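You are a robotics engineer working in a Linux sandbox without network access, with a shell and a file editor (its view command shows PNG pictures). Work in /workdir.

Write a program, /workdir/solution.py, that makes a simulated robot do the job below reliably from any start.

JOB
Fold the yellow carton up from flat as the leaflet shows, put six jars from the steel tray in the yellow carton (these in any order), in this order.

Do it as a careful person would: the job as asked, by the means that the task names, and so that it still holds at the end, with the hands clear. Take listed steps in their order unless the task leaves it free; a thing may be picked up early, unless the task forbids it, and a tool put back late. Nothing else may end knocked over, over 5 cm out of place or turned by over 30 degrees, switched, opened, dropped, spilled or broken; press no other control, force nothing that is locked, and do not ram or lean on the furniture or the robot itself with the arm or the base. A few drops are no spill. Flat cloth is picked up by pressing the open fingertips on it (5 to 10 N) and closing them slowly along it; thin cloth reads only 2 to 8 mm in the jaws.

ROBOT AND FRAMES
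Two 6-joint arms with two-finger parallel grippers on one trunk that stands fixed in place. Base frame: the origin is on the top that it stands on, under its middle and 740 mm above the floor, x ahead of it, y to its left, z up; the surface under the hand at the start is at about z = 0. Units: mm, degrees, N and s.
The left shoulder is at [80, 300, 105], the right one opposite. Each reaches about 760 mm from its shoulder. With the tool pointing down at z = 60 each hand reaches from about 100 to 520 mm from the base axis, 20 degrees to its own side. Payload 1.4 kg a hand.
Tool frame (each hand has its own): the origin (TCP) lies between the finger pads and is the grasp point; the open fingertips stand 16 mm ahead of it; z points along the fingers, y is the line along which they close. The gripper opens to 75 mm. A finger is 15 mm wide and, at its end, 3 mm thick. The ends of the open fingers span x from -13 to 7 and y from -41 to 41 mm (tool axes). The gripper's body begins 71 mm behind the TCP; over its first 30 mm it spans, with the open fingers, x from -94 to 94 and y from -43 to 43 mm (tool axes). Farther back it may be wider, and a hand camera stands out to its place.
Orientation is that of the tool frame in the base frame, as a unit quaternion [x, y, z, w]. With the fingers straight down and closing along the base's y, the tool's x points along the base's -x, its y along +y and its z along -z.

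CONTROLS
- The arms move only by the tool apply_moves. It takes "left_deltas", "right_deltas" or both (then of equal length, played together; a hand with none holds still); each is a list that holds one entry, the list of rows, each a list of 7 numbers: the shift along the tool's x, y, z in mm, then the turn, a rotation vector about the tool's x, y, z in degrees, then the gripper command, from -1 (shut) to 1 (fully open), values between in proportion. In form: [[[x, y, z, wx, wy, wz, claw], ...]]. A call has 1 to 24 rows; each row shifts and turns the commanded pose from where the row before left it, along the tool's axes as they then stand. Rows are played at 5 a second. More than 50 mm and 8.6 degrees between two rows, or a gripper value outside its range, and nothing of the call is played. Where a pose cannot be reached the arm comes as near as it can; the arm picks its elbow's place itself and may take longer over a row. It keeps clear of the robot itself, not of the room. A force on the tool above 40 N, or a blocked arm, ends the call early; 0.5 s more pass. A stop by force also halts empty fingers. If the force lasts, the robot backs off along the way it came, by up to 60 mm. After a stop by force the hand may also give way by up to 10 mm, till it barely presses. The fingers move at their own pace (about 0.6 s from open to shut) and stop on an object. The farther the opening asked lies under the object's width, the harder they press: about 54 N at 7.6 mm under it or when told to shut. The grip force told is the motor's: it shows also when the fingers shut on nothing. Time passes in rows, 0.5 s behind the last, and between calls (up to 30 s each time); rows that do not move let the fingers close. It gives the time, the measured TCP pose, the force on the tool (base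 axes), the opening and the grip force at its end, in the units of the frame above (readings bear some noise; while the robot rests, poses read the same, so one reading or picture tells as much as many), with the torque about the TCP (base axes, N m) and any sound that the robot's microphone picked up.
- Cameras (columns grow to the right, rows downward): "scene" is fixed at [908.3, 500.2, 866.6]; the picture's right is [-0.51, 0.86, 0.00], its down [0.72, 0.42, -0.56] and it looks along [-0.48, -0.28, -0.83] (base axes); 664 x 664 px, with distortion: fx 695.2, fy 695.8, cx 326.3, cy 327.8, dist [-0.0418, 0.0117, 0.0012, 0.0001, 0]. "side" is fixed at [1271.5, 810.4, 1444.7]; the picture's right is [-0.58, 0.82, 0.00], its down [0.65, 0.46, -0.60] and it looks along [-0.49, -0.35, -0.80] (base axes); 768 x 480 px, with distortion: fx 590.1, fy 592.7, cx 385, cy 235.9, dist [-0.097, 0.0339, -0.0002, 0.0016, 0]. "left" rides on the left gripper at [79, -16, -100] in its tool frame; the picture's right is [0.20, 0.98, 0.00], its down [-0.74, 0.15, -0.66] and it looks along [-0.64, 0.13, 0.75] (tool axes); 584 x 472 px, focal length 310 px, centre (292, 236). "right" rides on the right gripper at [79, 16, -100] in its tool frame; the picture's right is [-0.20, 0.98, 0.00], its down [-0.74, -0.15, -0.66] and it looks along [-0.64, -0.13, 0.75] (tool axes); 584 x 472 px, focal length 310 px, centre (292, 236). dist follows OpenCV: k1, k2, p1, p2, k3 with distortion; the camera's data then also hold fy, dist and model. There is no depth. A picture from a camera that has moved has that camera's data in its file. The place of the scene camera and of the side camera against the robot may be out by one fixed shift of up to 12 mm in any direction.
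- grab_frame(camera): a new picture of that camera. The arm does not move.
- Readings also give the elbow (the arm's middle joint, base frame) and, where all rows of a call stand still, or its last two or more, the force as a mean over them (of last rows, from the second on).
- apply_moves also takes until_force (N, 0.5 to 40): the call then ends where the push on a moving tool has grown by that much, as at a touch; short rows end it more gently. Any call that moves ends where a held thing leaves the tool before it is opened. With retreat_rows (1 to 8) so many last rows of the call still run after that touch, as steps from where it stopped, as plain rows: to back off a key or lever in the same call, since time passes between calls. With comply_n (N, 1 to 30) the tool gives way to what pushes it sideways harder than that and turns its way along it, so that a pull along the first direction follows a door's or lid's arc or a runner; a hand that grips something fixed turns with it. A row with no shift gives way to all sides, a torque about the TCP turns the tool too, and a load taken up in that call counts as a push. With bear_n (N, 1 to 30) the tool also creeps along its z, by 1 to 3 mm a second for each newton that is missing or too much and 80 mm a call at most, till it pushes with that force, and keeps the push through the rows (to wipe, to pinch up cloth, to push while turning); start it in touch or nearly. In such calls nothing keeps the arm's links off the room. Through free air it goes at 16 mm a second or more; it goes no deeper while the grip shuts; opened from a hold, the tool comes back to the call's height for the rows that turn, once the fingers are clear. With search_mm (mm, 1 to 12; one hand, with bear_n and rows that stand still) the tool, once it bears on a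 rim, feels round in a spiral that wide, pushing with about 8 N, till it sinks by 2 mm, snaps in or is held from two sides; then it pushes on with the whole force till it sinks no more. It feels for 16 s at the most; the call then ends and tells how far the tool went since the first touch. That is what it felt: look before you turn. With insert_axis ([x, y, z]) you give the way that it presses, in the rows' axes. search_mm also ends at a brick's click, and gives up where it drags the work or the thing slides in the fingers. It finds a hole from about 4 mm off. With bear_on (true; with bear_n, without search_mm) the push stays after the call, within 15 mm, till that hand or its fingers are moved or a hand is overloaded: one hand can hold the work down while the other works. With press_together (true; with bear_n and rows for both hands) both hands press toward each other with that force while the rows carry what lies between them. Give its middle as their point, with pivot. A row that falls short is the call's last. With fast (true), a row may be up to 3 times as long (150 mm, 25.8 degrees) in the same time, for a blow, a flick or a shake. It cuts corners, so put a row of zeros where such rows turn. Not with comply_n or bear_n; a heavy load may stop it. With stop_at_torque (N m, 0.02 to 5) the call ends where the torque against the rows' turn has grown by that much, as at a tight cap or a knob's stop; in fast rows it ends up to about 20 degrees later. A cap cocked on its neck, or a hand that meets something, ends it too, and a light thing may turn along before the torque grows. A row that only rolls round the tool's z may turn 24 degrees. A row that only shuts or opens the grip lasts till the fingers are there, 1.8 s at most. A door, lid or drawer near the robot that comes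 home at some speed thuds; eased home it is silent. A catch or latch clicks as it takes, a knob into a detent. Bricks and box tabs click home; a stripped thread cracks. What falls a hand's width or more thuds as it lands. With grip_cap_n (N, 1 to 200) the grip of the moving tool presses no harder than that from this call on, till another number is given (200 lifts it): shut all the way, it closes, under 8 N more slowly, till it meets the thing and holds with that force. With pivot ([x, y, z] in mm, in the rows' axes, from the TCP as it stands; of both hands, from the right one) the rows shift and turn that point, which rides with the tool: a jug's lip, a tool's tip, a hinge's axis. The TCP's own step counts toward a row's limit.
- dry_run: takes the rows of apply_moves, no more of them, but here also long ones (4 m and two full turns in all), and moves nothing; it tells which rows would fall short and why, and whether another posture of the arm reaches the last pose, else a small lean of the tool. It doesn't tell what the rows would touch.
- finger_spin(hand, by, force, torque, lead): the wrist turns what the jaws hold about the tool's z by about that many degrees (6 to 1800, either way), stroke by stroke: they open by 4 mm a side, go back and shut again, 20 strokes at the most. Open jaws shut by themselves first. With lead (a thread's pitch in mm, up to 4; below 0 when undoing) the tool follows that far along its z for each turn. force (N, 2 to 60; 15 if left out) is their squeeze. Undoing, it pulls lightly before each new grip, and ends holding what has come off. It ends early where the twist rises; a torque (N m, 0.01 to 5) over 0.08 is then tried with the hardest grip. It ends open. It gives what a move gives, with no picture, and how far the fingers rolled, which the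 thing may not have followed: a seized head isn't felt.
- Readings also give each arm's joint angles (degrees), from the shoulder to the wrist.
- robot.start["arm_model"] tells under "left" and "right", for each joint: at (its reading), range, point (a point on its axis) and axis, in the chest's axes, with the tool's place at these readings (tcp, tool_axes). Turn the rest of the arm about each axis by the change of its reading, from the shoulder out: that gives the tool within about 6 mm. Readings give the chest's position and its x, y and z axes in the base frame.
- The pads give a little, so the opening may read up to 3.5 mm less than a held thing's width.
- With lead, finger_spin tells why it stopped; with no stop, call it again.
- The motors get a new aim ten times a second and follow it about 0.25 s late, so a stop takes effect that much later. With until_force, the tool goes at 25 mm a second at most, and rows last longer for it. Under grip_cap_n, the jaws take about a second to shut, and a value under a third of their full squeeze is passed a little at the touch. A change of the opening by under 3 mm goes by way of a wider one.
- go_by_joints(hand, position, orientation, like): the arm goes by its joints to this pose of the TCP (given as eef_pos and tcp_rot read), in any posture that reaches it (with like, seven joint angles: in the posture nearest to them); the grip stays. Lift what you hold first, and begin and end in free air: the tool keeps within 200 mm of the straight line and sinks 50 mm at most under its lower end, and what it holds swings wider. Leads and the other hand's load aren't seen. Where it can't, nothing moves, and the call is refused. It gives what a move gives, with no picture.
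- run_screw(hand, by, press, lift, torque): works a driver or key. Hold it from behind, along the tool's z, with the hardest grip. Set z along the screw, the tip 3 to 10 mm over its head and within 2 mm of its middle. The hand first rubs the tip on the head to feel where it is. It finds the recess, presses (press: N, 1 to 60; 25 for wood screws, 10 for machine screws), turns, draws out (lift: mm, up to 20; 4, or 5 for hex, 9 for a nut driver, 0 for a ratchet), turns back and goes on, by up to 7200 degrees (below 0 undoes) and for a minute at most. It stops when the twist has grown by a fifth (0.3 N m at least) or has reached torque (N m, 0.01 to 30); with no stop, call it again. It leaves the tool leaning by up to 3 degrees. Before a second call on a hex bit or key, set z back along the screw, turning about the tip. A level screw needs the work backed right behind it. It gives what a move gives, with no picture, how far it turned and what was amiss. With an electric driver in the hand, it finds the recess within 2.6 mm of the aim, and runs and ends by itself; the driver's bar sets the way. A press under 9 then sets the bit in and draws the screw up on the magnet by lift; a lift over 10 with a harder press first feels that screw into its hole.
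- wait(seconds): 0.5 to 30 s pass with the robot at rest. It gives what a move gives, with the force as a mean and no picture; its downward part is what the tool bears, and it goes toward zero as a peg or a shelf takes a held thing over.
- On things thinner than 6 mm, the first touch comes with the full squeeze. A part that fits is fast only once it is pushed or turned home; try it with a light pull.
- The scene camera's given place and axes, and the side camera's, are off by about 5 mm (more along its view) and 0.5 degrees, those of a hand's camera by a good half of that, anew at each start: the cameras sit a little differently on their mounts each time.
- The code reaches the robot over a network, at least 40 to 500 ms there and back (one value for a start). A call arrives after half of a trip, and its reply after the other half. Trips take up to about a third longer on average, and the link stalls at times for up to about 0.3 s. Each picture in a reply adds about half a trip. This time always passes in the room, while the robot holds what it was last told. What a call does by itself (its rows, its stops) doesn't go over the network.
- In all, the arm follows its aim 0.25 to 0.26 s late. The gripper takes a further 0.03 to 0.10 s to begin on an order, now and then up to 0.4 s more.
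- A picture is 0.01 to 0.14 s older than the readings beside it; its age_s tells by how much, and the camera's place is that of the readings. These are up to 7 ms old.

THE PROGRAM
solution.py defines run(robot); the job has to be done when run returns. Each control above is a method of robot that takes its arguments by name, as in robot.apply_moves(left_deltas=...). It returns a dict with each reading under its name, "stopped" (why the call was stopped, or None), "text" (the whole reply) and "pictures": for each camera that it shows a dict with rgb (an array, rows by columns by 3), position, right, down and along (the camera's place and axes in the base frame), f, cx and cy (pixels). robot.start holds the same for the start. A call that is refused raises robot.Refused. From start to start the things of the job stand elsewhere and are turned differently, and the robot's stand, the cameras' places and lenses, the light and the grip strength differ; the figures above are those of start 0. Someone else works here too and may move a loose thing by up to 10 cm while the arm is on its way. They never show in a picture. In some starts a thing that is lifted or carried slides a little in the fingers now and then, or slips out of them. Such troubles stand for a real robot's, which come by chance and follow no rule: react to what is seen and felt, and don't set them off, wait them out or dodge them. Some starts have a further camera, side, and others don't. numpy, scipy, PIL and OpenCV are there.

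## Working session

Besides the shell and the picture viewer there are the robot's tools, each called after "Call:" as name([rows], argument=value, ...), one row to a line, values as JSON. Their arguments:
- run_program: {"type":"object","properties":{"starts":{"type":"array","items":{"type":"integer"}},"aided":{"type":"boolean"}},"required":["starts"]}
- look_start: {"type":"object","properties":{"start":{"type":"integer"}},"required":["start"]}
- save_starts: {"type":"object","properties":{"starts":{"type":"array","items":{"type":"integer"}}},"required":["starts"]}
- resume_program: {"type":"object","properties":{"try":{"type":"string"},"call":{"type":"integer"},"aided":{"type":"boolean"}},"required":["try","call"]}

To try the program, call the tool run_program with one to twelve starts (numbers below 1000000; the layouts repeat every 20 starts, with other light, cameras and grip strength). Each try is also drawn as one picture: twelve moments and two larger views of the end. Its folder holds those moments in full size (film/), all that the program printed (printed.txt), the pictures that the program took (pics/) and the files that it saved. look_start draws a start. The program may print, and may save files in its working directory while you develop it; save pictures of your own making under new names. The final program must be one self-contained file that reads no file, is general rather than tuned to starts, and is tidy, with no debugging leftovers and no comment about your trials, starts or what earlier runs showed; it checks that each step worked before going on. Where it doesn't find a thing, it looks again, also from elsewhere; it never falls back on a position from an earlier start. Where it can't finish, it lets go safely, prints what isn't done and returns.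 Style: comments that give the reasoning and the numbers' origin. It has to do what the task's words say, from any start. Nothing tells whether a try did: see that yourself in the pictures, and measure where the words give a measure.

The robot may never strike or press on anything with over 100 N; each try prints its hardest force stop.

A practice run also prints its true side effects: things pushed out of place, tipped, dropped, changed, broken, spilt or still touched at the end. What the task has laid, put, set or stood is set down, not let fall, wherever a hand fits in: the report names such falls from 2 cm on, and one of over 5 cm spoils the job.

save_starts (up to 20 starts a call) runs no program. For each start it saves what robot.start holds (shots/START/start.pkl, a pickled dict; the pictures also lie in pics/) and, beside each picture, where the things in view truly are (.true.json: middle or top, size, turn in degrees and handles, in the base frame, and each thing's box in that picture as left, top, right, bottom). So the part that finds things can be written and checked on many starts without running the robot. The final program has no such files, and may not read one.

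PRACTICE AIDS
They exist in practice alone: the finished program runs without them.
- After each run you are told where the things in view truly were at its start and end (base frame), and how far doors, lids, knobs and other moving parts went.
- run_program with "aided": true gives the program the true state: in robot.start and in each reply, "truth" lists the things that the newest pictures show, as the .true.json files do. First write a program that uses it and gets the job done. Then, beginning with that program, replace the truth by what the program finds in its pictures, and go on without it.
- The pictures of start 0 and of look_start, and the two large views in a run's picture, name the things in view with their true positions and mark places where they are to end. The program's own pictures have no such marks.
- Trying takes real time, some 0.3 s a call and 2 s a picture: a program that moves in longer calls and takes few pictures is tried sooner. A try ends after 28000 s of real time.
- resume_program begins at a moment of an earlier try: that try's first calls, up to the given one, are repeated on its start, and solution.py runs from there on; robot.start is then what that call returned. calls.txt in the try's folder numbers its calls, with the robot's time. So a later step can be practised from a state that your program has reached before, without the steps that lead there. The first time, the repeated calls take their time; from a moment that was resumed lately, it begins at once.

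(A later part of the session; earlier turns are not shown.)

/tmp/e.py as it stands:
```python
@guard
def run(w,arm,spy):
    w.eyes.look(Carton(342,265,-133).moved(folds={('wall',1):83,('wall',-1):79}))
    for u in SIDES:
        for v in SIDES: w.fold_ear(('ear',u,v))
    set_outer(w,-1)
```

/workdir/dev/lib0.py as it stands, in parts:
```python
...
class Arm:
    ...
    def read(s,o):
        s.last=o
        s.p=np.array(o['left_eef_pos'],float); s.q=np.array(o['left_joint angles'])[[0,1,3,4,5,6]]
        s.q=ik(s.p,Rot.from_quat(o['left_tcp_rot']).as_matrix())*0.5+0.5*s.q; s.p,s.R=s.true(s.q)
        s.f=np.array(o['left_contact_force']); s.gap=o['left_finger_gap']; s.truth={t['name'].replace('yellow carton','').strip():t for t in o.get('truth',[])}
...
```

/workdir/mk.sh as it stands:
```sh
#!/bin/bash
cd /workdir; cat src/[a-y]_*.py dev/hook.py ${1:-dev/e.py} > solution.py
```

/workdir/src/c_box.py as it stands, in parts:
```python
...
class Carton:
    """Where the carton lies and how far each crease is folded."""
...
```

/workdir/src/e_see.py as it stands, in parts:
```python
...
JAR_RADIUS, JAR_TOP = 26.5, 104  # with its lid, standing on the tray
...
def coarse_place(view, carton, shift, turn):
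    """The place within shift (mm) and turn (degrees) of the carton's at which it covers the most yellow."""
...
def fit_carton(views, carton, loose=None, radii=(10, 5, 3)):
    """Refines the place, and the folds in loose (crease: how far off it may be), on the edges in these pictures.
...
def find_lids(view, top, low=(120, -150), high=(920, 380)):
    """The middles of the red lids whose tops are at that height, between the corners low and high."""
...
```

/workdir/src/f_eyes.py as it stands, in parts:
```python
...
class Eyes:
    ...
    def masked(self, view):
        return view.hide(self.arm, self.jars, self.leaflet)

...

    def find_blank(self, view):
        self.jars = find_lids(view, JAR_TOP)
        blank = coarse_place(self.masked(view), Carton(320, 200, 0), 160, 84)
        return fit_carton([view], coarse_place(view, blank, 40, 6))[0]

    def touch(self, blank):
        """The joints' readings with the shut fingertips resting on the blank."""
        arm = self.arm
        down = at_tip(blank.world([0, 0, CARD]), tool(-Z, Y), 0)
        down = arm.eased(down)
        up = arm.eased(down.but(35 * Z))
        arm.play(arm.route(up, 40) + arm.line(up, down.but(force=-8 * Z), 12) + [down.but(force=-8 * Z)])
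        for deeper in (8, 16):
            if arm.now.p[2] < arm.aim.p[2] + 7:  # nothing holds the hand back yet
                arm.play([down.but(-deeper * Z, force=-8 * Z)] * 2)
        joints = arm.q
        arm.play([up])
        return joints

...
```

```bash
cd /workdir && cat dev/t39.py; cat S; cat src/i_main.py; cat dev/e.py; ls runs | tail -5
```

```text
exec(open('/workdir/dev/t19.py').read().split('if __name__')[0])
ims=[]
for n in sys.argv[1:]:
    class R: start=pickle.load(open(f'/workdir/shots/{n}/start.pkl','rb'))
    arm=Arm(R()); e=Eyes(arm); v=View(R.start['pictures']['scene'],arm.q); b=e.find_blank(v); im=v.rgb.clip(0,255).astype('u1').copy()
    for o in v.pixels(faces(b)[0]): cv2.polylines(im,[np.round(o).astype(np.int32)],True,(0,255,255),1)
    for j in e.jars: cv2.circle(im,np.round(v.pixels(np.r_[j,JAR_TOP])).astype(int).tolist(),3,(0,255,0),-1)
    y=np.repeat((v.yellow[...,None]+1)*127,3,2).astype('u1'); y[v.hidden>0,2]=160
    ims.append(np.vstack([cv2.resize(x,(400,400),interpolation=cv2.INTER_AREA) for x in (im,y)]))
cv2.imwrite('/workdir/v/a.png',np.hstack(ims)[:,:,::-1])
#!/bin/bash
# one-line story of each start of the latest run
r=${1:-$(ls /workdir/runs | tail -1 | cut -c1-3)}
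python3 - $r <<'P'
import sys,glob,re
ab={'push':'P','carry':'C','raise_wall':'w','fold_ear':'e','lift_end':'l','lock_end':'k','draw_tray':'T','return_tray':'R','move_jar':'j','right_jar':'U'}
for d in sorted(glob.glob(f'/workdir/runs/{sys.argv[1]}_*')):
    o=''; 
    for l in open(d+'/log.txt'):
        w=l.split()
        if l.startswith('>>'): o+=' '+ab.get(w[1],w[1])+(re.search(r'@(\d+)',l)[1])
        elif 'TROUBLE' in l: o+='!('+' '.join(w[2:])[:40]+')'
        elif 'click' in l: o+='*'*l.count('click')
        elif 'stopped' in l: o+='~' if 'left the tool' in l else '#'
        elif 'heard' in l: o+='{'+l.split('heard:')[1].strip()[:12]+'}'
        elif w and w[0] in('DONE','FAIL','real','FOLDED'): o+=' '+(l.strip()[-100:])
    print(d.split('/')[-1],o)
P
def run(robot):
    arm = Arm(robot)
    eyes = Eyes(arm)
    stage = "The carton is not folded and the jars are not in it"
    try:
        eyes.survey()
        Folder(arm, eyes).fold()
        stage = "The carton is folded, but the job is not finished"
        Packer(arm, eyes).pack()
    except (Trouble, robot.Refused) as trouble:
        print(f"{stage}: {trouble}.")
        arm.withdraw()
038_start134
038_start135
038_start136
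038_start138
038_start139
```

```bash
cd /workdir && python3 - <<'E'
p='src/f_eyes.py'; s=open(p).read()
old=s[s.index("    def find_blank"):s.index("    def touch")]
new='''    def find_blank(self, view):
        """The leaflet's drawings are yellow too, so it is sought at several turns, and its outline decides."""
        self.jars = find_lids(view, JAR_TOP)
        rough = [coarse_place(self.masked(view), Carton(320, 200, yaw), 160, 12) for yaw in range(-60, 91, 30)]
        return max((fit_carton([view], coarse_place(view, blank, 40, 6)) for blank in rough), key=lambda fit: fit[1])[0]

'''
open(p,'w').write(s.replace(old,new))
E
ls shots | tr '\n' ' '; time python3 dev/t38.py 140:220
```

```text
0 1 10 11 12 13 14 140 141 142 143 144 145 146 147 148 149 15 150 151 152 153 154 155 156 157 158 159 16 160 161 162 163 164 165 166 167 168 169 17 170 171 172 173 174 175 176 177 178 179 18 180 181 182 183 184 185 186 187 188 189 19 190 191 192 193 194 195 196 197 198 199 2 200 201 202 203 204 205 206 207 208 209 210 211 212 213 214 215 216 217 218 219 3 4 5 6 7 8 9 148 [11, 9, 16] 0.45 1.0 [-9, 17, 0] 6 6 18 17 210 True
149 [12, -2, 6] 0.47 0.74 [-14, -3, 1] 6 6 10 9 210 True
150 [10, 5, 8] 0.71 0.67 [-3, 4, 1] 6 6 9 8 215 True
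154 [12, 9, 8] 0.61 0.99 [5, -4, 0] 6 6 8 7 251 True
157 [9, 9, 11] 0.6 0.96 [2, 9, 0] 6 6 14 12 209 True
176 [10, 5, 8] 0.75 0.62 [-5, 10, 0] 6 6 10 9 179 True
188 [-3, -1, 8] 0.62 0.87 [2, 5, 0] 6 6 8 7 227 True
190 [11, -1, 9] 0.53 0.9 [-3, -5, 0] 7 6 463 5 197 True
192 [-3, -2, 7] 0.69 0.88 [11, 15, 1] 6 6 25 22 200 True
197 [12, 12, 12] 0.47 0.99 [-16, -12, 0] 6 6 21 20 201 True
200 [12, 8, 9] 0.6 0.62 [-13, -21, 0] 6 6 21 19 227 True
204 [10, 6, 7] 0.72 0.69 [-5, 1, 1] 6 6 7 4 235 True
213 [12, 5, 7] 0.63 0.95 [12, 15, 0] 6 6 20 16 111 True
214 [12, 10, 8] 0.61 0.97 [12, 13, 0] 6 6 21 20 191 True
215 [11, 8, 9] 0.64 0.68 [-11, -15, 0] 6 6 28 28 231 True
217 [11, 12, 13] 0.47 0.93 [0, -13, 0] 6 6 14 13 198 True
real	0m33.064s
user	1m1.667s
sys	0m0.805s
```

```bash
cd /workdir && cat src/d_plan.py
```

```text
# ---------------------------------------------------------------- room on the table

class Block:
    """An upright thing to keep clear of: a rectangle at a place (x, y, yaw), grown all round by a rounding.
    With lean it slopes back, toward its own -y."""

    def __init__(self, place, half=(0, 0), rounding=0, height=999, lean=0):
        self.place, self.half, self.rounding, self.height, self.lean = place, half, rounding, height, lean

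    def distance(self, points):
        x, y, z = points[..., 0] - self.place[0], points[..., 1] - self.place[1], points[..., 2]
        c, s = cos(self.place[2]), sin(self.place[2])
        u, v = abs(c * x + s * y) - self.half[0], abs(c * y - s * x + self.lean * z) - self.half[1]
        flat = np.hypot(np.maximum(u, 0), np.maximum(v, 0)) + np.minimum(np.maximum(u, v), 0) - self.rounding
        return np.where(z > self.height, np.hypot(np.maximum(flat, 0), z - self.height), flat)


POLE = Block((0, 0, 0), rounding=65)  # the trunk's foot
TURRET = Block(BASE, rounding=52, height=150)  # the arm's own foot and shoulder; only flat card passes under them
# The robot keeps its hand off the beam that carries the arms. How far, by dry runs: fingers, camera, gripper's body.
BEAM = Block((BASE[0], 0, 0), (0, 400), height=105)
KEEP_OFF = (((0, 0, 0), 80), (CAMERA, 85), ((-44, 0, -90), 112))
# Balls that fill the hand (tool x, y, z and radius): rails, motor, wrist, the camera and its bracket.
BALLS = np.array([(-75, -20, -62, 25), (-75, 20, -62, 25), (-25, -18, -78, 27), (-25, 18, -78, 27), (-44, 0, -115, 42),
                  (-44, 0, -166, 48), (80, -16, -107, 19), (40, -10, -112, 16)], float)
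FLANKS = np.array([(-4, 0, 0, 8), (-15, 0, -15, 16), (-36, 0, -40, 20)], float)  # the shut fingers, which widen to one side
PLACES = np.stack(np.meshgrid(np.arange(190, 481, 10.), np.arange(130, 331, 10.), np.arange(-180, 180, 7.5),
                              indexing="ij"), -1)


class Table:
    """The y of the table's left edge, and the things that stand on it."""

    def __init__(self, edge, blocks):
        self.edge, self.blocks = edge, blocks

    def plus(self, blocks):
        return Table(self.edge, self.blocks + blocks)

    def clearance(self, points):
        return np.min([block.distance(points) for block in self.blocks], 0)

    def hand_room(self, p, R, balls=BALLS, top=0):
        """How near (mm) the hand comes to anything, or to the table's top, for one pose or arrays of poses."""
        points = p[..., None, :] + balls[:, :3] @ np.swapaxes(R, -1, -2)
        return (np.minimum(self.clearance(points), points[..., 2] - top) - balls[:, 3]).min(-1)

    def room(self, rim, places):
        """How near (mm) the card's rim comes to anything, for the carton at each of these places."""
        room = np.empty(len(places))
        for i in range(0, len(places), 3000):
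            points = placed(rim, places[i:i + 3000])
            turret = TURRET.distance(points)
            turret = np.where(rim[:, 2] > 6, turret, np.maximum(turret, 8))  # flat card may pass, but rather not
            room[i:i + 3000] = np.minimum(self.clearance(points), turret).min(1)
        return np.minimum(room, self.edge - 40 - places[:, 1])  # its weight must stay well over the table


def placed(points, places):
    """Points of a thing's own frame in the base frame, for each of several places."""
    return np.asarray(points, float) @ rot(Z, -places[:, 2]) + (places * [1, 1, 0])[:, None]


def apart(a, b, lever):
    """How far two places differ (mm), a turn counted at that lever."""
    return norm((a - b)[..., :2]) + np.radians(abs(wrap(a[..., 2] - b[..., 2]))) * lever


def ease(arm, p, R):
    """The joints for these poses, and their margin; less where the hand crowds the robot's own body."""
    q = arm.joints(p, R)
    crowded = np.minimum(norm(p[..., :2] - BASE[:2]) - 140, norm((p - R @ WRIST_TO_TCP - BASE)[..., :2]) - 90)
    for part, clear in KEEP_OFF:
        crowded = np.minimum(crowded, BEAM.distance(p + R @ part) - clear)
    return q, np.minimum(margin(q), crowded / 5)


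def reach(arm, table, ways, places):
    """The least margin (degrees, or 3 mm of room for each) over waypoints of the carton's frame, for several places."""
    room, alive, roll = np.full(len(places), 99.), np.arange(len(places)), np.nan
    turns = rot(Z, places[:, 2])
    for way in ways:
        p, R = turns[alive] @ way.p + places[alive] * [1, 1, 0], turns[alive] @ way.R
        q, spare = ease(arm, p, R)
        spare[abs(q[:, 5] - roll) > 120] = -99  # the roll cannot wrap round
        ok = spare > 0
        if way.p[2] > 25:  # lower than that, the hand works beyond the table's edge
            spare[ok] = np.minimum(spare[ok], table.hand_room(p[ok], R[ok], BALLS[[0, 1, 5, 6]]) / 3 + 1)
        room[alive] = np.minimum(room[alive], spare)
        alive, roll = alive[ok], q[ok, 5]
    return room


def best_style(arm, table, job, styles, places):
    """job(*style) gives waypoints; the style that suits each place best, and the margin it leaves.
    A style's last entry is its pitch, of which less is better."""
    rooms = np.array([reach(arm, table, job(*style), places) for style in styles])
    best = (np.minimum(rooms, 8) - 0.06 * np.abs(np.array(styles)[:, -1:])).argmax(0)
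    return best, rooms[best, np.arange(len(places))]


def plan_carry(arm, table, carton, grips, goal_cost):
    """The cheapest way to slide the carton to a good place, as legs of (grip, places); none if there is no way.
    goal_cost(places) is infinite where the next step cannot be done."""
    places = PLACES.reshape(-1, 3)
    room = table.room(carton.rim(), places)
    near = apart(places, carton.place, 85)
    keep = np.flatnonzero((room > -12) | ((near < near.min() + 50) & (room > -30)))
    places, room, near, n = places[keep], room[keep], near[keep], len(keep)
    index = np.full(PLACES.shape[:3], -1, np.int32)
    index.flat[keep] = np.arange(n)
    toll = 1 + np.maximum(0, 30 - room) ** 2 / 100 + 50 * (room < 0)  # it brushes past a thing only as a last resort
    padded = np.pad(np.pad(index, ((1, 1), (1, 1), (0, 0)), constant_values=-1), ((0, 0), (0, 0), (1, 1)), "wrap")
    cells = np.array(np.unravel_index(keep, index.shape)) + 1
    source, links = n * (len(grips) + 1), []
    for k, grip in enumerate(grips, 1):  # layer 0: let go; layer k: held by grip k
        spare = reach(arm, table, [grip, grip.but(back=25)], np.vstack([places, carton.place]))
        ok = spare[:-1] > 3
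        here = np.flatnonzero(ok).astype(np.int32)
        for step in itertools.product((-1, 0, 1), repeat=3):
            there = padded[tuple(cells[:, here] + np.array(step)[:, None])]
            good = (there >= 0) & ok[there] & any(step)
            length = norm(np.array(step) * [10, 10, 15])
            links.append((k * n + here[good], k * n + there[good], length * toll[there[good]]))
        links += [(here, k * n + here, np.full(len(here), 400.)), (k * n + here, here, np.ones(len(here)))]
        first = here[(near[here] < near.min() + 15) & (spare[-1] > 0.5)]
        links.append((np.full_like(first, source), k * n + first, 3 * near[first] + 1))
    a, b, cost = map(np.concatenate, zip(*links))
    graph = sparse.csr_matrix((cost, (a, b)), shape=(source + 1, source + 1))
    total, before = csgraph.dijkstra(graph, indices=source, return_predecessors=True)
    goals = np.flatnonzero(np.isfinite(total[:n]) & (room > 0))
    total = total[goals] + goal_cost(places[goals]) + 30 * toll[goals]
    if not np.isfinite(total).any():
        return []
    node, path = goals[total.argmin()], []
    while node != source:
        path.insert(0, node)
        node = before[node]
    return [(grips[k - 1], places[[node % n for node in nodes]])
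            for k, nodes in itertools.groupby(path, lambda node: node // n) if k]


SHOVE_STEP = 8


def shoved(place, spot, heading, gyration):
    """The places that a flat thing goes through while a finger that sticks to it pushes straight on.
    gyration: the mean distance of its friction from its middle."""
    track = [np.array(place, float)]
    for _ in range(26):
        lever = rot(Z, track[-1][2]) @ spot
        turn = (lever[0] * heading[1] - lever[1] * heading[0]) * SHOVE_STEP / (gyration ** 2 + lever @ lever)
        track.append(track[-1] + [*(heading[:2] * SHOVE_STEP + turn * lever[1::-1] * [1, -1]), np.degrees(turn)])
    return np.array(track)


def plan_shove(place, spots, gyration, blocked, price, futile):
    """The best straight push on one of the spots (point and way to press, in the thing's frame):
    the places that it takes the thing through, the fingertip's points, and the way to press.
    blocked(places, fingertips, way to press) and price(places) rate each step of a push.
    It does not begin near the futile points."""
    options = []
    for spot, inward in spots:
        start, inward = placed([spot], place[None])[0, 0], rot(Z, place[2]) @ inward
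        for slant in (-30, -15, 0, 15, 30) * all(norm(start - point) > 25 for point in futile):
            heading = rot(Z, slant) @ inward
            track = shoved(place, np.array(spot, float), heading, gyration)
            tips = start + np.arange(len(track))[:, None] * SHOVE_STEP * heading
            steps = np.arange(2, np.append(blocked(track, tips, inward), True).argmax())
            if len(steps):
                costs = price(track[steps]) + 0.5 * steps * SHOVE_STEP + 2 * abs(slant)
                k = steps[costs.argmin()]
                options.append((costs.min(), track[:k + 1], tips[:k + 1], inward))
    if not options:
        raise Trouble("there is no room to push")
    return min(options, key=lambda option: option[0])[1:]
```

```bash
cd /workdir && ./mk.sh && cat src/g_fold.py | head -300
```

```text
# ---------------------------------------------------------------- moves on the card
# All in the carton's frame. A style is (place along the crease, sign, pitch), as in Hinge.grip.
# A crease gives like a spring up to its greatest bend so far and keeps about 0.6 of what goes beyond 17 degrees.

SLOPE = 38  # the fingers' slope when they take a flat flap; the wrist allows little less
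WALL_DEPTH, WALL_BEND = 24, 146  # bent further, the hand meets the floor
EAR_BEND = 160
END_LENGTH = OUTER + TOP + INNER
END_DEPTH, END_BEND = 68, 97  # the pinch spans the two upper creases, so that only the lowest gives; more wedges the walls apart
INNER_DEPTH, ROLL = 23, 152  # rolled further, the gripper's body meets the long walls
INNER_GRIP = INNER - INNER_DEPTH
WALL_STYLES = list(itertools.product((-90, -45, 0, 45, 90), SIDES, range(-30, 31, 10)))
LIFT_STYLES = list(itertools.product((0,), SIDES, (0,)))  # pitched, the gripper's body meets the edge of so deep a pinch
END_STYLES = list(itertools.product((0,), SIDES, range(-30, 31, 10)))
EAR_STYLES = list(itertools.product(SIDES, (-15, 0, 15)))


def run_up(tips, inward, length=12):
    """A pushing fingertip's points, begun that far short of the edge, where it is set down."""
    return np.vstack([tips[0] - length * inward, tips[1:]])


def flap_lie(carton, crease):
    """How far a flap's free edge is from its crease, the slope of that line, and the flap's slope at the edge."""
    if crease[0] == "wall":
        return WALL, max(0, carton.folds[crease]), max(0, carton.folds[crease])
    slopes = np.maximum(0, np.cumsum([carton.folds[crease] for crease in end_creases(crease[1])]))
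    out, up = [OUTER, TOP, INNER] @ cos(slopes), [OUTER, TOP, INNER] @ sin(slopes)
    return np.hypot(out, up), angle(up, out), slopes[-1]


def catch_slope(lie):
    return max(SLOPE, lie[1] + 8, lie[2])


def catch_ways(hinge, length, depth, lie, place, sign, pitch):
    """Takes a flap that overhangs the table: in from outside with one finger beneath it, then up and shut
    together, so that its edge stays where it first lay on that finger. A long flap leaves the open jaws
    little play, so they come in on a slant that keeps the upper finger off it till the last."""
    (chord, start, _), slope = lie, catch_slope(lie)
    out, up = hinge.flap(slope)
    held = hinge.grip(slope, length - depth, place, sign, pitch)

    def lifted(deg, spare=0):
        edge = hinge.point + place * hinge.along + np.interp(deg, (start, slope), (chord, length)) * hinge.flap(deg)[0]
        gap = min(75, CARD + depth * sin(slope - deg) / cos(slope - deg) + spare)
        return at_tip(edge - depth * out - up * CARD / 2, held.R, gap, -sign)

    beyond, above = hinge.flap(start)
    under = lifted(start, 26).but(-9 * above)
    outside = under.but(beyond * (depth * cos(slope - start) + 12) + above * 0.3 * (depth - WALL_DEPTH))
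    rising = [lifted(deg) for deg in np.linspace(start, slope - 8, 4)]
    return [outside, under, rising[0]] + rising + [held] * 2


def bend_ways(flap, start, end, radius, place, sign, pitch, step=8):
    """Swings a pinched panel. flap(deg) gives its crease and that crease's fold when the panel slopes by deg."""
    return [hinge.grip(fold, radius, place, sign, pitch).but(2 * Z) for hinge, fold in map(flap, span(start, end, step))]


def plain(hinge):
    return lambda deg: (hinge, deg)


def ear_job(hinge, start, end, step):
    """Swings an ear, pinched from above 55 mm from its crease and about 20 mm deep."""
    def job(sign, pitch):
        ways = []
        for deg in np.r_[start, span(start, end, step)]:
            out, up = hinge.flap(deg)
            R = tool(out * sin(pitch) - hinge.along * cos(pitch), sign * up)
            ways.append(at_tip(hinge.point + 55 * out + 26 * hinge.along, R, 0))
        return ways
    return job


def end_hinge(hinge, outer, top):
    """The inner wall's crease, for these folds of the two creases below it."""
    return hinge.next(outer, OUTER).next(top, TOP)


def end_flap(carton, side):
    """How an end bends when its inner wall is turned. The loose carton takes up no sideways force,
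    so all three creases carry the same moment, and each gives like a spring up to its former
    greatest bend. Beyond that it is the top crease that is to yield."""
    hinge = carton.hinge(("outer", side))
    rest = np.array([carton.folds[crease] for crease in end_creases(side)])
    worked = np.clip(np.maximum(rest, 0) / 0.6 + 13, rest + 1, np.maximum(92, rest + 1))
    folds = np.array([2 * rest - worked, worked, worked + [0, 100, 0]])

    def flap(deg):
        outer, top = (np.interp(deg, folds.sum(1), folds[:, k]) for k in (0, 1))
        return end_hinge(hinge, outer, top), deg - outer - top
    return flap


def sprung(carton, side):
    """Whether this end was rolled before and has sprung back."""
    return carton.folds["top", side] > 35


def rolled_way(carton, side, sign, pitch):
    """The pinch on the inner wall at the end of the roll, with the outer wall upright."""
    return end_hinge(carton.hinge(("outer", side)), 91, ROLL - 104).grip(13, INNER_GRIP, 0, sign, pitch)


def roll_ways(carton, side, sign, pitch):
    """The waypoints that take an end's inner wall, and those that roll it over the carton."""
    hinge, flap = carton.hinge(("outer", side)), end_flap(carton, side)
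    rest = min(ROLL, sum(carton.folds[crease] for crease in end_creases(side)))
    start = max(68, rest)  # the wrist may not reach a flatter pose, so the closing fingers lift the flap to this
    out, up = hinge.flap(start)

    def lifted(deg, spare=0):
        inner, fold = flap(deg)
        gap = CARD + INNER_DEPTH * sin(start - deg) / cos(start - deg)
        tip = inner.point + INNER * inner.flap(fold)[0] - INNER_DEPTH * out + up * (gap - CARD) / 2
        return at_tip(tip, hinge.grip(start, 0, 0, sign, pitch).R, gap, 0).but(gap=gap + spare)

    taken = [lifted(rest, 30)] * 2 + [lifted(rest, 10)] + [lifted(deg) for deg in np.linspace(rest, start, 3)]
    ways = [inner.grip(fold, INNER_GRIP, 0, sign, pitch) for inner, fold in map(flap, span(start, ROLL, 4.5))]
    last = rolled_way(carton, side, sign, pitch)
    ways += [last.but(p - last.p) for p in np.linspace(ways[-1].p, last.p, int(norm(ways[-1].p - last.p) / 4) + 1)[1:]]
    # The two upper creases are about equally strong, but the tabs only reach their slots if the upper bend lies in
    # the top one. A push downward loads that one the more. It may begin once the pinch is inside the outer wall's
    # foot; a pull inward, against the table's friction, keeps that wall upright under it. A top crease that is
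    # bent already needs no push, and would give so far under it that the outer wall stayed down.
    rolled = []
    for way in ways:
        inside = (hinge.point - way.p - TIP * way.R[:, 2]) @ hinge.out
        down, inward, drag = (np.interp(inside, at, (0, most)) for at, most in (((-4, 14), 9), ((-21, 5), 3), ((-4, 30), 6)))
        rolled.append(way.but(-drag * hinge.out, force=None if sprung(carton, side) else -down * Z - inward * hinge.out))
    return taken + [lifted(start, -CARD)] * 2, rolled


def press_way(hinge, sign, pitch, roll, lean, gap, finger, down, inward, slide):
    """One fingertip (1: the one toward the carton's middle) bears on the inner wall, which is turned
    by roll against the upright outer wall. The fingers slope by lean."""
    top = np.clip(roll - 12, 0, 92)
    inner = end_hinge(hinge, 90, top)
    out, up = inner.flap(roll - top)
    R = hinge.grip(lean, 0, 0, sign, pitch).R
    tip = inner.point + (INNER_GRIP + slide) * out - up * CARD / 2
    return at_tip(tip, R, gap, finger * sign, -down * Z - inward * hinge.out)


# The hand cannot follow the inner wall down into the carton, so it goes on by pressing. The upper finger
# presses the wall level, while the other opens wide enough to pass its edge. The fingers meet on it and the
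# inner one takes over; the other opens out past the outer wall. The inner finger then sweeps the wall down
# and in, till the fingers stand astride both walls; it slides near to the wall's edge, or the tabs would
# jam on the floor.
# Rows: steps to it, share of the pitch, then the arguments of press_way from roll on.
PRESS = np.array([
    (0, 1, 62, ROLL, 3, -1, 7, 1, 0), (4, 1, 66, 146, 22, -1, 7, 1, 0), (8, 0.6, 78, 118, 46, -1, 7, 1, 0),
    (4, 0.3, 92, 106, 46, -1, 6.5, 0.5, 0), (7, 0.3, 94, 78, 46, -1, 6, 0.5, 0), (5, 0.3, 92, 78, 0, -1, 5.5, 0.5, 0),
    (5, 0.3, 90, 116, 0, 1, 4.5, 0.5, 3), (7, 0.3, 90, 116, 60, 1, 4.5, 0.5, 3), (3, 0.3, 104, 94, 60, 1, 5, 0.5, 3),
    (4, 0.3, 128, 92, 42, 1, 6, 0, 2), (3, 0.3, 145, 94, 35, 1, 7, 0, 9), (3, 0.3, 152, 96, 32, 1, 5, 0, 17),
    (4, 0.3, 180, 88, 8, 1, 0, 0, 17)])


def press_ways(carton, side, sign, pitch):
    rows = np.vstack([np.linspace(a[1:], b[1:], int(b[0]) + 1)[1:] for a, b in zip(PRESS, PRESS[1:])])
    ways = [press_way(carton.hinge(("outer", side)), sign, pitch * share, *key) for share, *key in rows]
    for way, gap in zip(ways[1:], rows[:, 3]):
        way.gap = gap  # the fingers answer a row sooner than the arm
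    return ways


def seat_way(carton, side, sign, pitch):
    """Fingers astride an end's two walls, their tips some 15 mm over the floor."""
    return press_way(carton.hinge(("outer", side)), sign, pitch * PRESS[-1, 1], 180, 90, 8, 1, 0, 0, 15).but(gap=0)


# ---------------------------------------------------------------- handling the carton

def strain(joints):
    """A cost for working near the joints' limits."""
    return np.where(joints < 1, np.inf, np.maximum(0, 9 - joints) ** 2 * 8)


class Work:
    """What the steps share. A rating gives, for places of the carton, a cost and the best style for a step."""

    def __init__(self, arm, eyes):
        self.arm, self.eyes, self.futile = arm, eyes, []

    @property
    def carton(self):
        return self.eyes.carton

    def table(self):
        """For planning the carton's way, the tray and the jars on it count as one block."""
        table, tray = self.eyes.table(False), Block(self.eyes.tray, TRAY, 0, JAR_TOP)
        return Table(table.edge, [tray] + [b for b in table.blocks if tray.distance(np.r_[b.place[:2], 0]) > -20])

    def play(self, ways, **options):
        return self.arm.play(self.carton.ways(ways), **options)

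    def holds(self):
        return 0.9 < self.arm.gap < 12  # pinched card reads about 2 mm, empty jaws 0

    def until(self, done, step, tries, failure):
        """Repeats a step till it is seen to have worked."""
        for _ in range(tries):
            if done():
                return
            try:
                step()
            except Trouble as trouble:
                failure = f"{failure.split(' (')[0]} ({trouble})"
                self.arm.withdraw()
                self.eyes.look(self.carton)
        if not done():
            raise Trouble(failure)

    def approach(self, way, back=45):
        """Over the walls to a spot behind the waypoint, a last look, then straight in."""
        arm = self.arm
        way, = self.carton.ways([way])
        behind = way.but(back=back)
        above = arm.eased(behind.but(max(0, 62 - lowest(behind)) * Z))
        behind = arm.eased(behind)
        arm.play(arm.route(above, max(75, self.carton.rim()[:, 2].max() + 20)))
        self.eyes.confirm()
        return arm.glide(above, behind) * bool(above.p[2] > behind.p[2] + 5) + arm.glide(behind, way, 18) * bool(back)

    def let_go(self, gap=30, back=45):
        arm = self.arm
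        here = arm.aim.but(gap=gap)
        arm.play([here, here] + arm.glide(here, arm.eased(here.but(back=back))), insist=True)

    def shove(self, landing, start, end, pose, down, drag, check):
        """Sets the shut fingertips down at landing and pushes from start to end. pose(tip) gives the waypoint."""
        arm, heading, inward = self.arm, unit(end - start), unit(start - landing)
        before = pose(landing)
        above = arm.eased(before.but((JAR_TOP + 10) * Z))
        arm.play(arm.route(above, 130))
        check()
        press = drag * heading - down * Z
        tips = np.linspace(start, end, int(norm(end - start) / 10) + 2) - 3 * inward
        ways = [pose(tip).but(force=press) for tip in tips]
        softly = (arm.glide(above, before.but(24 * Z)) + [before.but(z * Z) for z in (15, 9, 4, 0)] +
                  [before.but(force=-force * Z) for force in range(1, 6)])  # till the joints' friction is overcome
        pushed = arm.play(softly + arm.line(before, ways[0], 6) + ways[1:])
        short = (ways[-1].p - arm.now.p) @ heading  # friction holds the soft arm back
        if pushed and 4 < short < 60:  # farther behind than that, the tip is caught
            arm.play(arm.line(ways[-1], pose(tips[-1] + min(short, 25) * heading).but(force=press), 6))
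        here = arm.now.but(-3 * heading, gap=0)
        free = here.but(10 * Z - 2 * heading)
        arm.play([here, free] + arm.glide(free, arm.eased(free.but(JAR_TOP * Z))))

    def judge_push(self, track, tips, place):
        """A push that has hardly moved the thing is not tried again."""
        if apart(place, track[0], 100) < 0.3 * apart(track[-1], track[0], 100):
            self.futile.append(tips[0])

    def push(self, rate):
        """One straight push on the flat blank's edge, toward a place that rates well."""
        arm, carton, table = self.arm, self.carton, self.table()
        costs = np.minimum(rate(PLACES.reshape(-1, 3))[0], 1500).reshape(PLACES.shape[:3])
        if costs.min() == 1500:
            raise Trouble("there is no room to bring a wall to the table's edge")
        # A push is only good to some millimetres and degrees, so a place counts together with its neighbours.
        costs = ndimage.gaussian_filter(costs, 0.7) + 8 * ndimage.distance_transform_edt(costs == 1500, (10, 10, 22))
        edge, rim = HALF_V + WALL, carton.rim()
        spots = [([u, -v * edge, 0], v * Y) for v in SIDES for u in (-110, -70, -35, 0, 35, 70, 110)]
        spots += [([u * 180, -v * (edge - 6), 0], v * Y) for u in SIDES for v in SIDES]
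        spots += [([u * (HALF_U + END_LENGTH), v, 0], -u * X) for u in SIDES for v in (-75, 0, 75)]

        def stances(tips, inward):
            """Of the ways in which the hand can stand, the one that goes farthest; and its room at each tip."""
            options = []
            for lean, roll in itertools.product((0.3, 0.55), (90, -90, 0, 180)):
                R = tool(-Z - lean * inward, rot(Z, roll) @ inward)
                p, axes = tips - TIP * R[:, 2], np.tile(R, (len(tips), 1, 1))
                options.append((R, np.minimum(3 * ease(arm, p, axes)[1], table.hand_room(p, axes))))
                if options[-1][1].min() > 12:
                    break
            return max(options, key=lambda option: (np.append(option[1] < 6, True).argmax(), option[1].min()))

        def blocked(track, tips, inward):
            room = table.room(rim, track)
            tips = run_up(tips, inward)
            return ((room < min(4, room[0] - 3)) | (stances(tips, inward)[1] < 6) | (table.clearance(tips) < 6) |
                    (tips[:, 1] > table.edge - 15) | (track[:, 1] > max(table.edge - 50, track[0, 1])))

        def cost(places):
            cells = (np.concatenate([places[..., :2], wrap(places[..., 2:])], -1) - PLACES[0, 0, 0]) / (10, 10, 7.5)
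            return ndimage.map_coordinates(costs, np.moveaxis(cells, -1, 0), order=1, cval=4000)

        moves = np.array([[shoved(np.zeros(3), np.array(spot, float), rot(Z, slant) @ inward, 135)[2::2]
                           for slant in (-30, 0, 30)] for spot, inward in spots])

        def to_come(track):
            """The cost of each place, or of the best that a second push makes of it, from where the hand has plenty of room."""
            tips = placed([spot for spot, _ in spots], track)
            free = (table.clearance(tips) > 50) & (tips[..., 0] > 220) & (tips[..., 1] < table.edge - 30)
            ends = placed(moves.reshape(-1, 3), track) + (track * Z)[:, None]
            later = np.where(free, cost(ends).reshape(*free.shape, -1).min(2), np.inf).min(1)
            return np.minimum(cost(track), later + 200)
```

Call:
run_program(starts=[133,151,190,213,188,192,148,149,197,217,176,215], aided=true)

```text
start 133: the program ran to its end; ended at 330 s after 158 calls; force stops 1, the hardest at 40 N; side effects: none; picture: runs/043_start133/film.png
truly, at the start (base frame, mm): yellow carton middle [359.0, 233.0, 2.0], turned -166.0 degrees; jar middle [788.0, 121.0, 54.0], turned 171.0 degrees; yellow carton inside top [360.0, 229.0, 3.0], turned -166.0 degrees; jar middle [780.0, 209.0, 54.0], turned -156.0 degrees; jar middle [772.0, 296.0, 54.0], turned -164.0 degrees; jar middle [686.0, 289.0, 54.0], turned 179.0 degrees; jar middle [702.0, 114.0, 54.0], turned -167.0 degrees; jar middle [694.0, 201.0, 54.0], turned -172.0 degrees; yellow carton front wall middle [329.0, 347.0, 2.0], turned to 0.0 degrees (shut 90.0, open 0.0); yellow carton left outer wall middle [511.0, 272.0, 2.0], turned to 0.0 degrees (shut 90.0, open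 0.0); yellow carton left front ear middle [494.0, 388.0, 2.0], turned to 0.0 degrees (shut 90.0, open 0.0); yellow carton left wall top middle [540.0, 279.0, 2.0], turned to 0.0 degrees (shut 90.0, open 0.0); yellow carton left inner wall middle [569.0, 287.0, 2.0], turned to 0.0 degrees (shut 90.0, open 0.0); yellow carton back wall middle [388.0, 118.0, 2.0], turned to 0.0 degrees (shut 90.0, open 0.0); leaflet middle [389.0, -91.0, 133.0], turned -179.0 degrees; yellow carton left back ear middle [551.0, 162.0, 2.0], turned to 0.0 degrees (shut 90.0, open 0.0)
truly, at the end (base frame, mm): yellow carton middle [135.0, 553.0, -669.0], turned 153.0 degrees; jar middle [788.0, 121.0, 54.0], turned 171.0 degrees; jar middle [780.0, 209.0, 54.0], turned -156.0 degrees; jar middle [772.0, 296.0, 54.0], turned -164.0 degrees; jar middle [698.0, 285.0, 54.0], turned 178.0 degrees; jar middle [702.0, 114.0, 54.0], turned -167.0 degrees; jar middle [694.0, 201.0, 54.0], turned -172.0 degrees; leaflet middle [389.0, -91.0, 133.0], turned -179.0 degrees
truly, parts that move: yellow carton front wall turns from 90 (shut) to 0 (open) degrees: 0 at the start, 0 to 137.1 on the way, 78.1 at the end; yellow carton left outer wall turns from 90 (shut) to 0 (open) degrees: 0 at the start, -0.3 to 0.8 on the way, 0.2 at the end; yellow carton left front ear turns from 90 (shut) to 0 (open) degrees: 0 at the start, -3.4 to 152.6 on the way, 82.4 at the end; yellow carton left wall top turns from 90 (shut) to 0 (open) degrees: 0 at the start, -0.1 to 0.2 on the way, 0.2 at the end; yellow carton left inner wall turns from 90 (shut) to 0 (open) degrees: 0 at the start, -0.1 to 0.1 on the way, 0.1 at the end; yellow carton back wall turns from 90 (shut) to 0 (open) degrees: 0 at the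 start, -0.1 to 140.7 on the way, 62.7 at the end; yellow carton left back ear turns from 90 (shut) to 0 (open) degrees: 0 at the start, -1.1 to 151.9 on the way, 82.4 at the end; yellow carton right outer wall turns from 90 (shut) to 0 (open) degrees: 0 at the start, 0 to 93.1 on the way, 49.7 at the end

start 151: the program ran to its end; ended at 497 s after 249 calls; force stops 0; side effects: none; picture: runs/043_start151/film.png
truly, at the start (base frame, mm): yellow carton middle [290.0, 155.0, 2.0], turned -172.0 degrees; jar middle [609.0, 82.0, 54.0], turned -99.0 degrees; yellow carton inside top [290.0, 151.0, 3.0], turned -172.0 degrees; jar middle [697.0, 77.0, 54.0], turned -90.0 degrees; jar middle [789.0, 158.0, 54.0], turned -107.0 degrees; jar middle [784.0, 72.0, 54.0], turned -85.0 degrees; jar middle [613.0, 168.0, 54.0], turned -82.0 degrees; jar middle [701.0, 163.0, 54.0], turned -74.0 degrees; yellow carton left front ear middle [440.0, 295.0, 2.0], turned to 0.0 degrees (shut 90.0, open 0.0); yellow carton left outer wall middle [445.0, 178.0, 2.0], turned to 0.0 degrees (shut 90.0, open 0.0); yellow carton front wall middle [273.0, 272.0, 2.0], turned to 0.0 degrees (shut 90.0, open 0.0); yellow carton left wall top middle [475.0, 182.0, 2.0], turned to 0.0 degrees (shut 90.0, open 0.0); yellow carton left inner wall middle [504.0, 186.0, 2.0], turned to 0.0 degrees (shut 90.0, open 0.0); leaflet middle [360.0, -102.0, 133.0], turned 180.0 degrees; yellow carton left back ear middle [474.0, 64.0, 2.0], turned to 0.0 degrees (shut 90.0, open 0.0); yellow carton back wall middle [307.0, 38.0, 2.0], turned to 0.0 degrees (shut 90.0, open 0.0)
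truly, at the end (base frame, mm): yellow carton middle [323.0, 200.0, 2.0], turned 68.0 degrees; jar middle [278.0, 217.0, 53.0], turned -111.0 degrees; yellow carton inside top [320.0, 202.0, 3.0], turned 68.0 degrees; jar middle [329.0, 116.0, 53.0], turned -119.0 degrees; jar middle [261.0, 145.0, 53.0], turned -139.0 degrees; jar middle [307.0, 291.0, 53.0], turned -74.0 degrees; jar middle [356.0, 189.0, 53.0], turned -119.0 degrees; jar middle [392.0, 260.0, 53.0], turned -135.0 degrees; leaflet middle [360.0, -102.0, 133.0], turned 180.0 degrees; yellow carton back wall middle [237.0, 236.0, 28.0], turned to 86.1 degrees (shut 90.0, open 0.0); yellow carton right back ear middle [324.0, 338.0, 30.0], turned to 89.7 degrees (shut 90.0, open 0.0); yellow carton right wall top middle [372.0, 319.0, 55.0], turned to 80.6 degrees (shut 90.0, open 0.0); yellow carton right inner wall middle [370.0, 315.0, 30.0], turned to 98.5 degrees (shut 90.0, open 0.0); yellow carton right outer wall middle [373.0, 322.0, 28.0], turned to 89.5 degrees (shut 90.0, open 0.0); yellow carton left back ear middle [227.0, 102.0, 30.0], turned to 89.7 degrees (shut 90.0, open 0.0); yellow carton right front ear middle [420.0, 299.0, 30.0], turned to 89.7 degrees (shut 90.0, open 0.0)
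truly, parts that move: yellow carton left front ear turns from 90 (shut) to 0 (open) degrees: 0 at the start, -1 to 152.1 on the way, 89.7 at the end; yellow carton left outer wall turns from 90 (shut) to 0 (open) degrees: 0 at the start, 0 to 93.7 on the way, 89.5 at the end; yellow carton front wall turns from 90 (shut) to 0 (open) degrees: 0 at the start, 0 to 135.1 on the way, 86 at the end; yellow carton left wall top turns from 90 (shut) to 0 (open) degrees: 0 at the start, 0 to 90.3 on the way, 79.9 at the end; yellow carton left inner wall turns from 90 (shut) to 0 (open) degrees: 0 at the start, 0 to 108.4 on the way, 99.2 at the end; yellow carton left back ear turns from 90 (shut) to 0 (open) degrees: 0 at the start, -1.4 to 151.7 on the way, 89.7 at the end; yellow carton back wall turns from 90 (shut) to 0 (open) degrees: 0 at the start, -0.1 to 135.4 on the way, 86.1 at the end; yellow carton right outer wall turns from 90 (shut) to 0 (open) degrees: 0 at the start, 0 to 92.2 on the way, 89.5 at the end

start 190: the program ran to its end; ended at 483 s after 244 calls; force stops 0; side effects: none; picture: runs/043_start190/film.png
truly, at the start (base frame, mm): yellow carton middle [358.0, 188.0, 2.0], turned -177.0 degrees; jar middle [760.0, 158.0, 54.0], turned -175.0 degrees; yellow carton inside top [358.0, 184.0, 3.0], turned -177.0 degrees; jar middle [697.0, 263.0, 54.0], turned 160.0 degrees; jar middle [676.0, 178.0, 54.0], turned 169.0 degrees; jar middle [781.0, 243.0, 54.0], turned 177.0 degrees; jar middle [656.0, 92.0, 54.0], turned 174.0 degrees; jar middle [739.0, 72.0, 54.0], turned 152.0 degrees; yellow carton front wall middle [352.0, 306.0, 2.0], turned to 0.0 degrees (shut 90.0, open 0.0); yellow carton left front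 ear middle [521.0, 313.0, 2.0], turned to 0.0 degrees (shut 90.0, open 0.0); yellow carton left outer wall middle [515.0, 196.0, 2.0], turned to 0.0 degrees (shut 90.0, open 0.0); yellow carton left wall top middle [545.0, 197.0, 2.0], turned to 0.0 degrees (shut 90.0, open 0.0); leaflet middle [329.0, -86.0, 133.0], turned -178.0 degrees; yellow carton left inner wall middle [574.0, 199.0, 2.0], turned to 0.0 degrees (shut 90.0, open 0.0); yellow carton right front ear middle [183.0, 296.0, 2.0], turned to 0.0 degrees (shut 90.0, open 0.0); yellow carton back wall middle [364.0, 70.0, 2.0], turned to 0.0 degrees (shut 90.0, open 0.0)
truly, at the end (base frame, mm): yellow carton middle [341.0, 208.0, 2.0], turned 89.0 degrees; jar middle [286.0, 287.0, 53.0], turned 175.0 degrees; yellow carton inside top [337.0, 208.0, 3.0], turned 89.0 degrees; jar middle [284.0, 213.0, 53.0], turned 172.0 degrees; jar middle [289.0, 137.0, 53.0], turned 125.0 degrees; jar middle [370.0, 288.0, 53.0], turned 158.0 degrees; jar middle [368.0, 131.0, 53.0], turned 176.0 degrees; jar middle [372.0, 211.0, 53.0], turned 128.0 degrees; steel tray middle [726.0, 185.0, 7.0], turned 165.0 degrees; yellow carton front wall middle [434.0, 207.0, 28.0], turned to 86.1 degrees (shut 90.0, open 0.0); leaflet middle [329.0, -86.0, 133.0], turned -178.0 degrees; yellow carton right front ear middle [394.0, 335.0, 30.0], turned to 89.7 degrees (shut 90.0, open 0.0); yellow carton left front ear middle [390.0, 80.0, 30.0], turned to 89.7 degrees (shut 90.0, open 0.0); yellow carton right wall top middle [343.0, 336.0, 55.0], turned to 80.2 degrees (shut 90.0, open 0.0); yellow carton right inner wall middle [343.0, 332.0, 30.0], turned to 98.9 degrees (shut 90.0, open 0.0); yellow carton right outer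 wall middle [343.0, 339.0, 28.0], turned to 89.5 degrees (shut 90.0, open 0.0)
truly, parts that move: yellow carton front wall turns from 90 (shut) to 0 (open) degrees: 0 at the start, 0 to 137.9 on the way, 86.1 at the end; yellow carton left front ear turns from 90 (shut) to 0 (open) degrees: 0 at the start, -4.6 to 147.2 on the way, 89.7 at the end; yellow carton left outer wall turns from 90 (shut) to 0 (open) degrees: 0 at the start, 0 to 93.9 on the way, 89.5 at the end; yellow carton left wall top turns from 90 (shut) to 0 (open) degrees: 0 at the start, 0 to 93.7 on the way, 79.5 at the end; yellow carton left inner wall turns from 90 (shut) to 0 (open) degrees: 0 at the start, 0 to 111.6 on the way, 99.6 at the end; yellow carton right front ear turns from 90 (shut) to 0 (open) degrees: 0 at the start, -4.6 to 157.4 on the way, 89.7 at the end; yellow carton back wall turns from 90 (shut) to 0 (open) degrees: 0 at the start, -0.1 to 137.1 on the way, 86.1 at the end; yellow carton right outer wall turns from 90 (shut) to 0 (open) degrees: 0 at the start, 0 to 93 on the way, 89.5 at the end

start 213: the program ran to its end; ended at 524 s after 252 calls; force stops 0; side effects: none; picture: runs/043_start213/film.png
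truly, at the start (base frame, mm): yellow carton middle [359.0, 233.0, 2.0], turned -166.0 degrees; jar middle [788.0, 121.0, 54.0], turned 171.0 degrees; yellow carton inside top [360.0, 229.0, 3.0], turned -166.0 degrees; jar middle [780.0, 209.0, 54.0], turned -156.0 degrees; jar middle [772.0, 296.0, 54.0], turned -164.0 degrees; jar middle [686.0, 289.0, 54.0], turned 179.0 degrees; jar middle [702.0, 114.0, 54.0], turned -167.0 degrees; jar middle [694.0, 201.0, 54.0], turned -172.0 degrees; yellow carton front wall middle [329.0, 347.0, 2.0], turned to 0.0 degrees (shut 90.0, open 0.0); yellow carton left outer wall middle [511.0, 272.0, 2.0], turned to 0.0 degrees (shut 90.0, open 0.0); yellow carton left front ear middle [494.0, 388.0, 2.0], turned to 0.0 degrees (shut 90.0, open 0.0); yellow carton left wall top middle [540.0, 279.0, 2.0], turned to 0.0 degrees (shut 90.0, open 0.0); yellow carton left inner wall middle [569.0, 287.0, 2.0], turned to 0.0 degrees (shut 90.0, open 0.0); yellow carton back wall middle [388.0, 118.0, 2.0], turned to 0.0 degrees (shut 90.0, open 0.0); leaflet middle [389.0, -91.0, 133.0], turned -179.0 degrees; yellow carton left back ear middle [551.0, 162.0, 2.0], turned to 0.0 degrees (shut 90.0, open 0.0)
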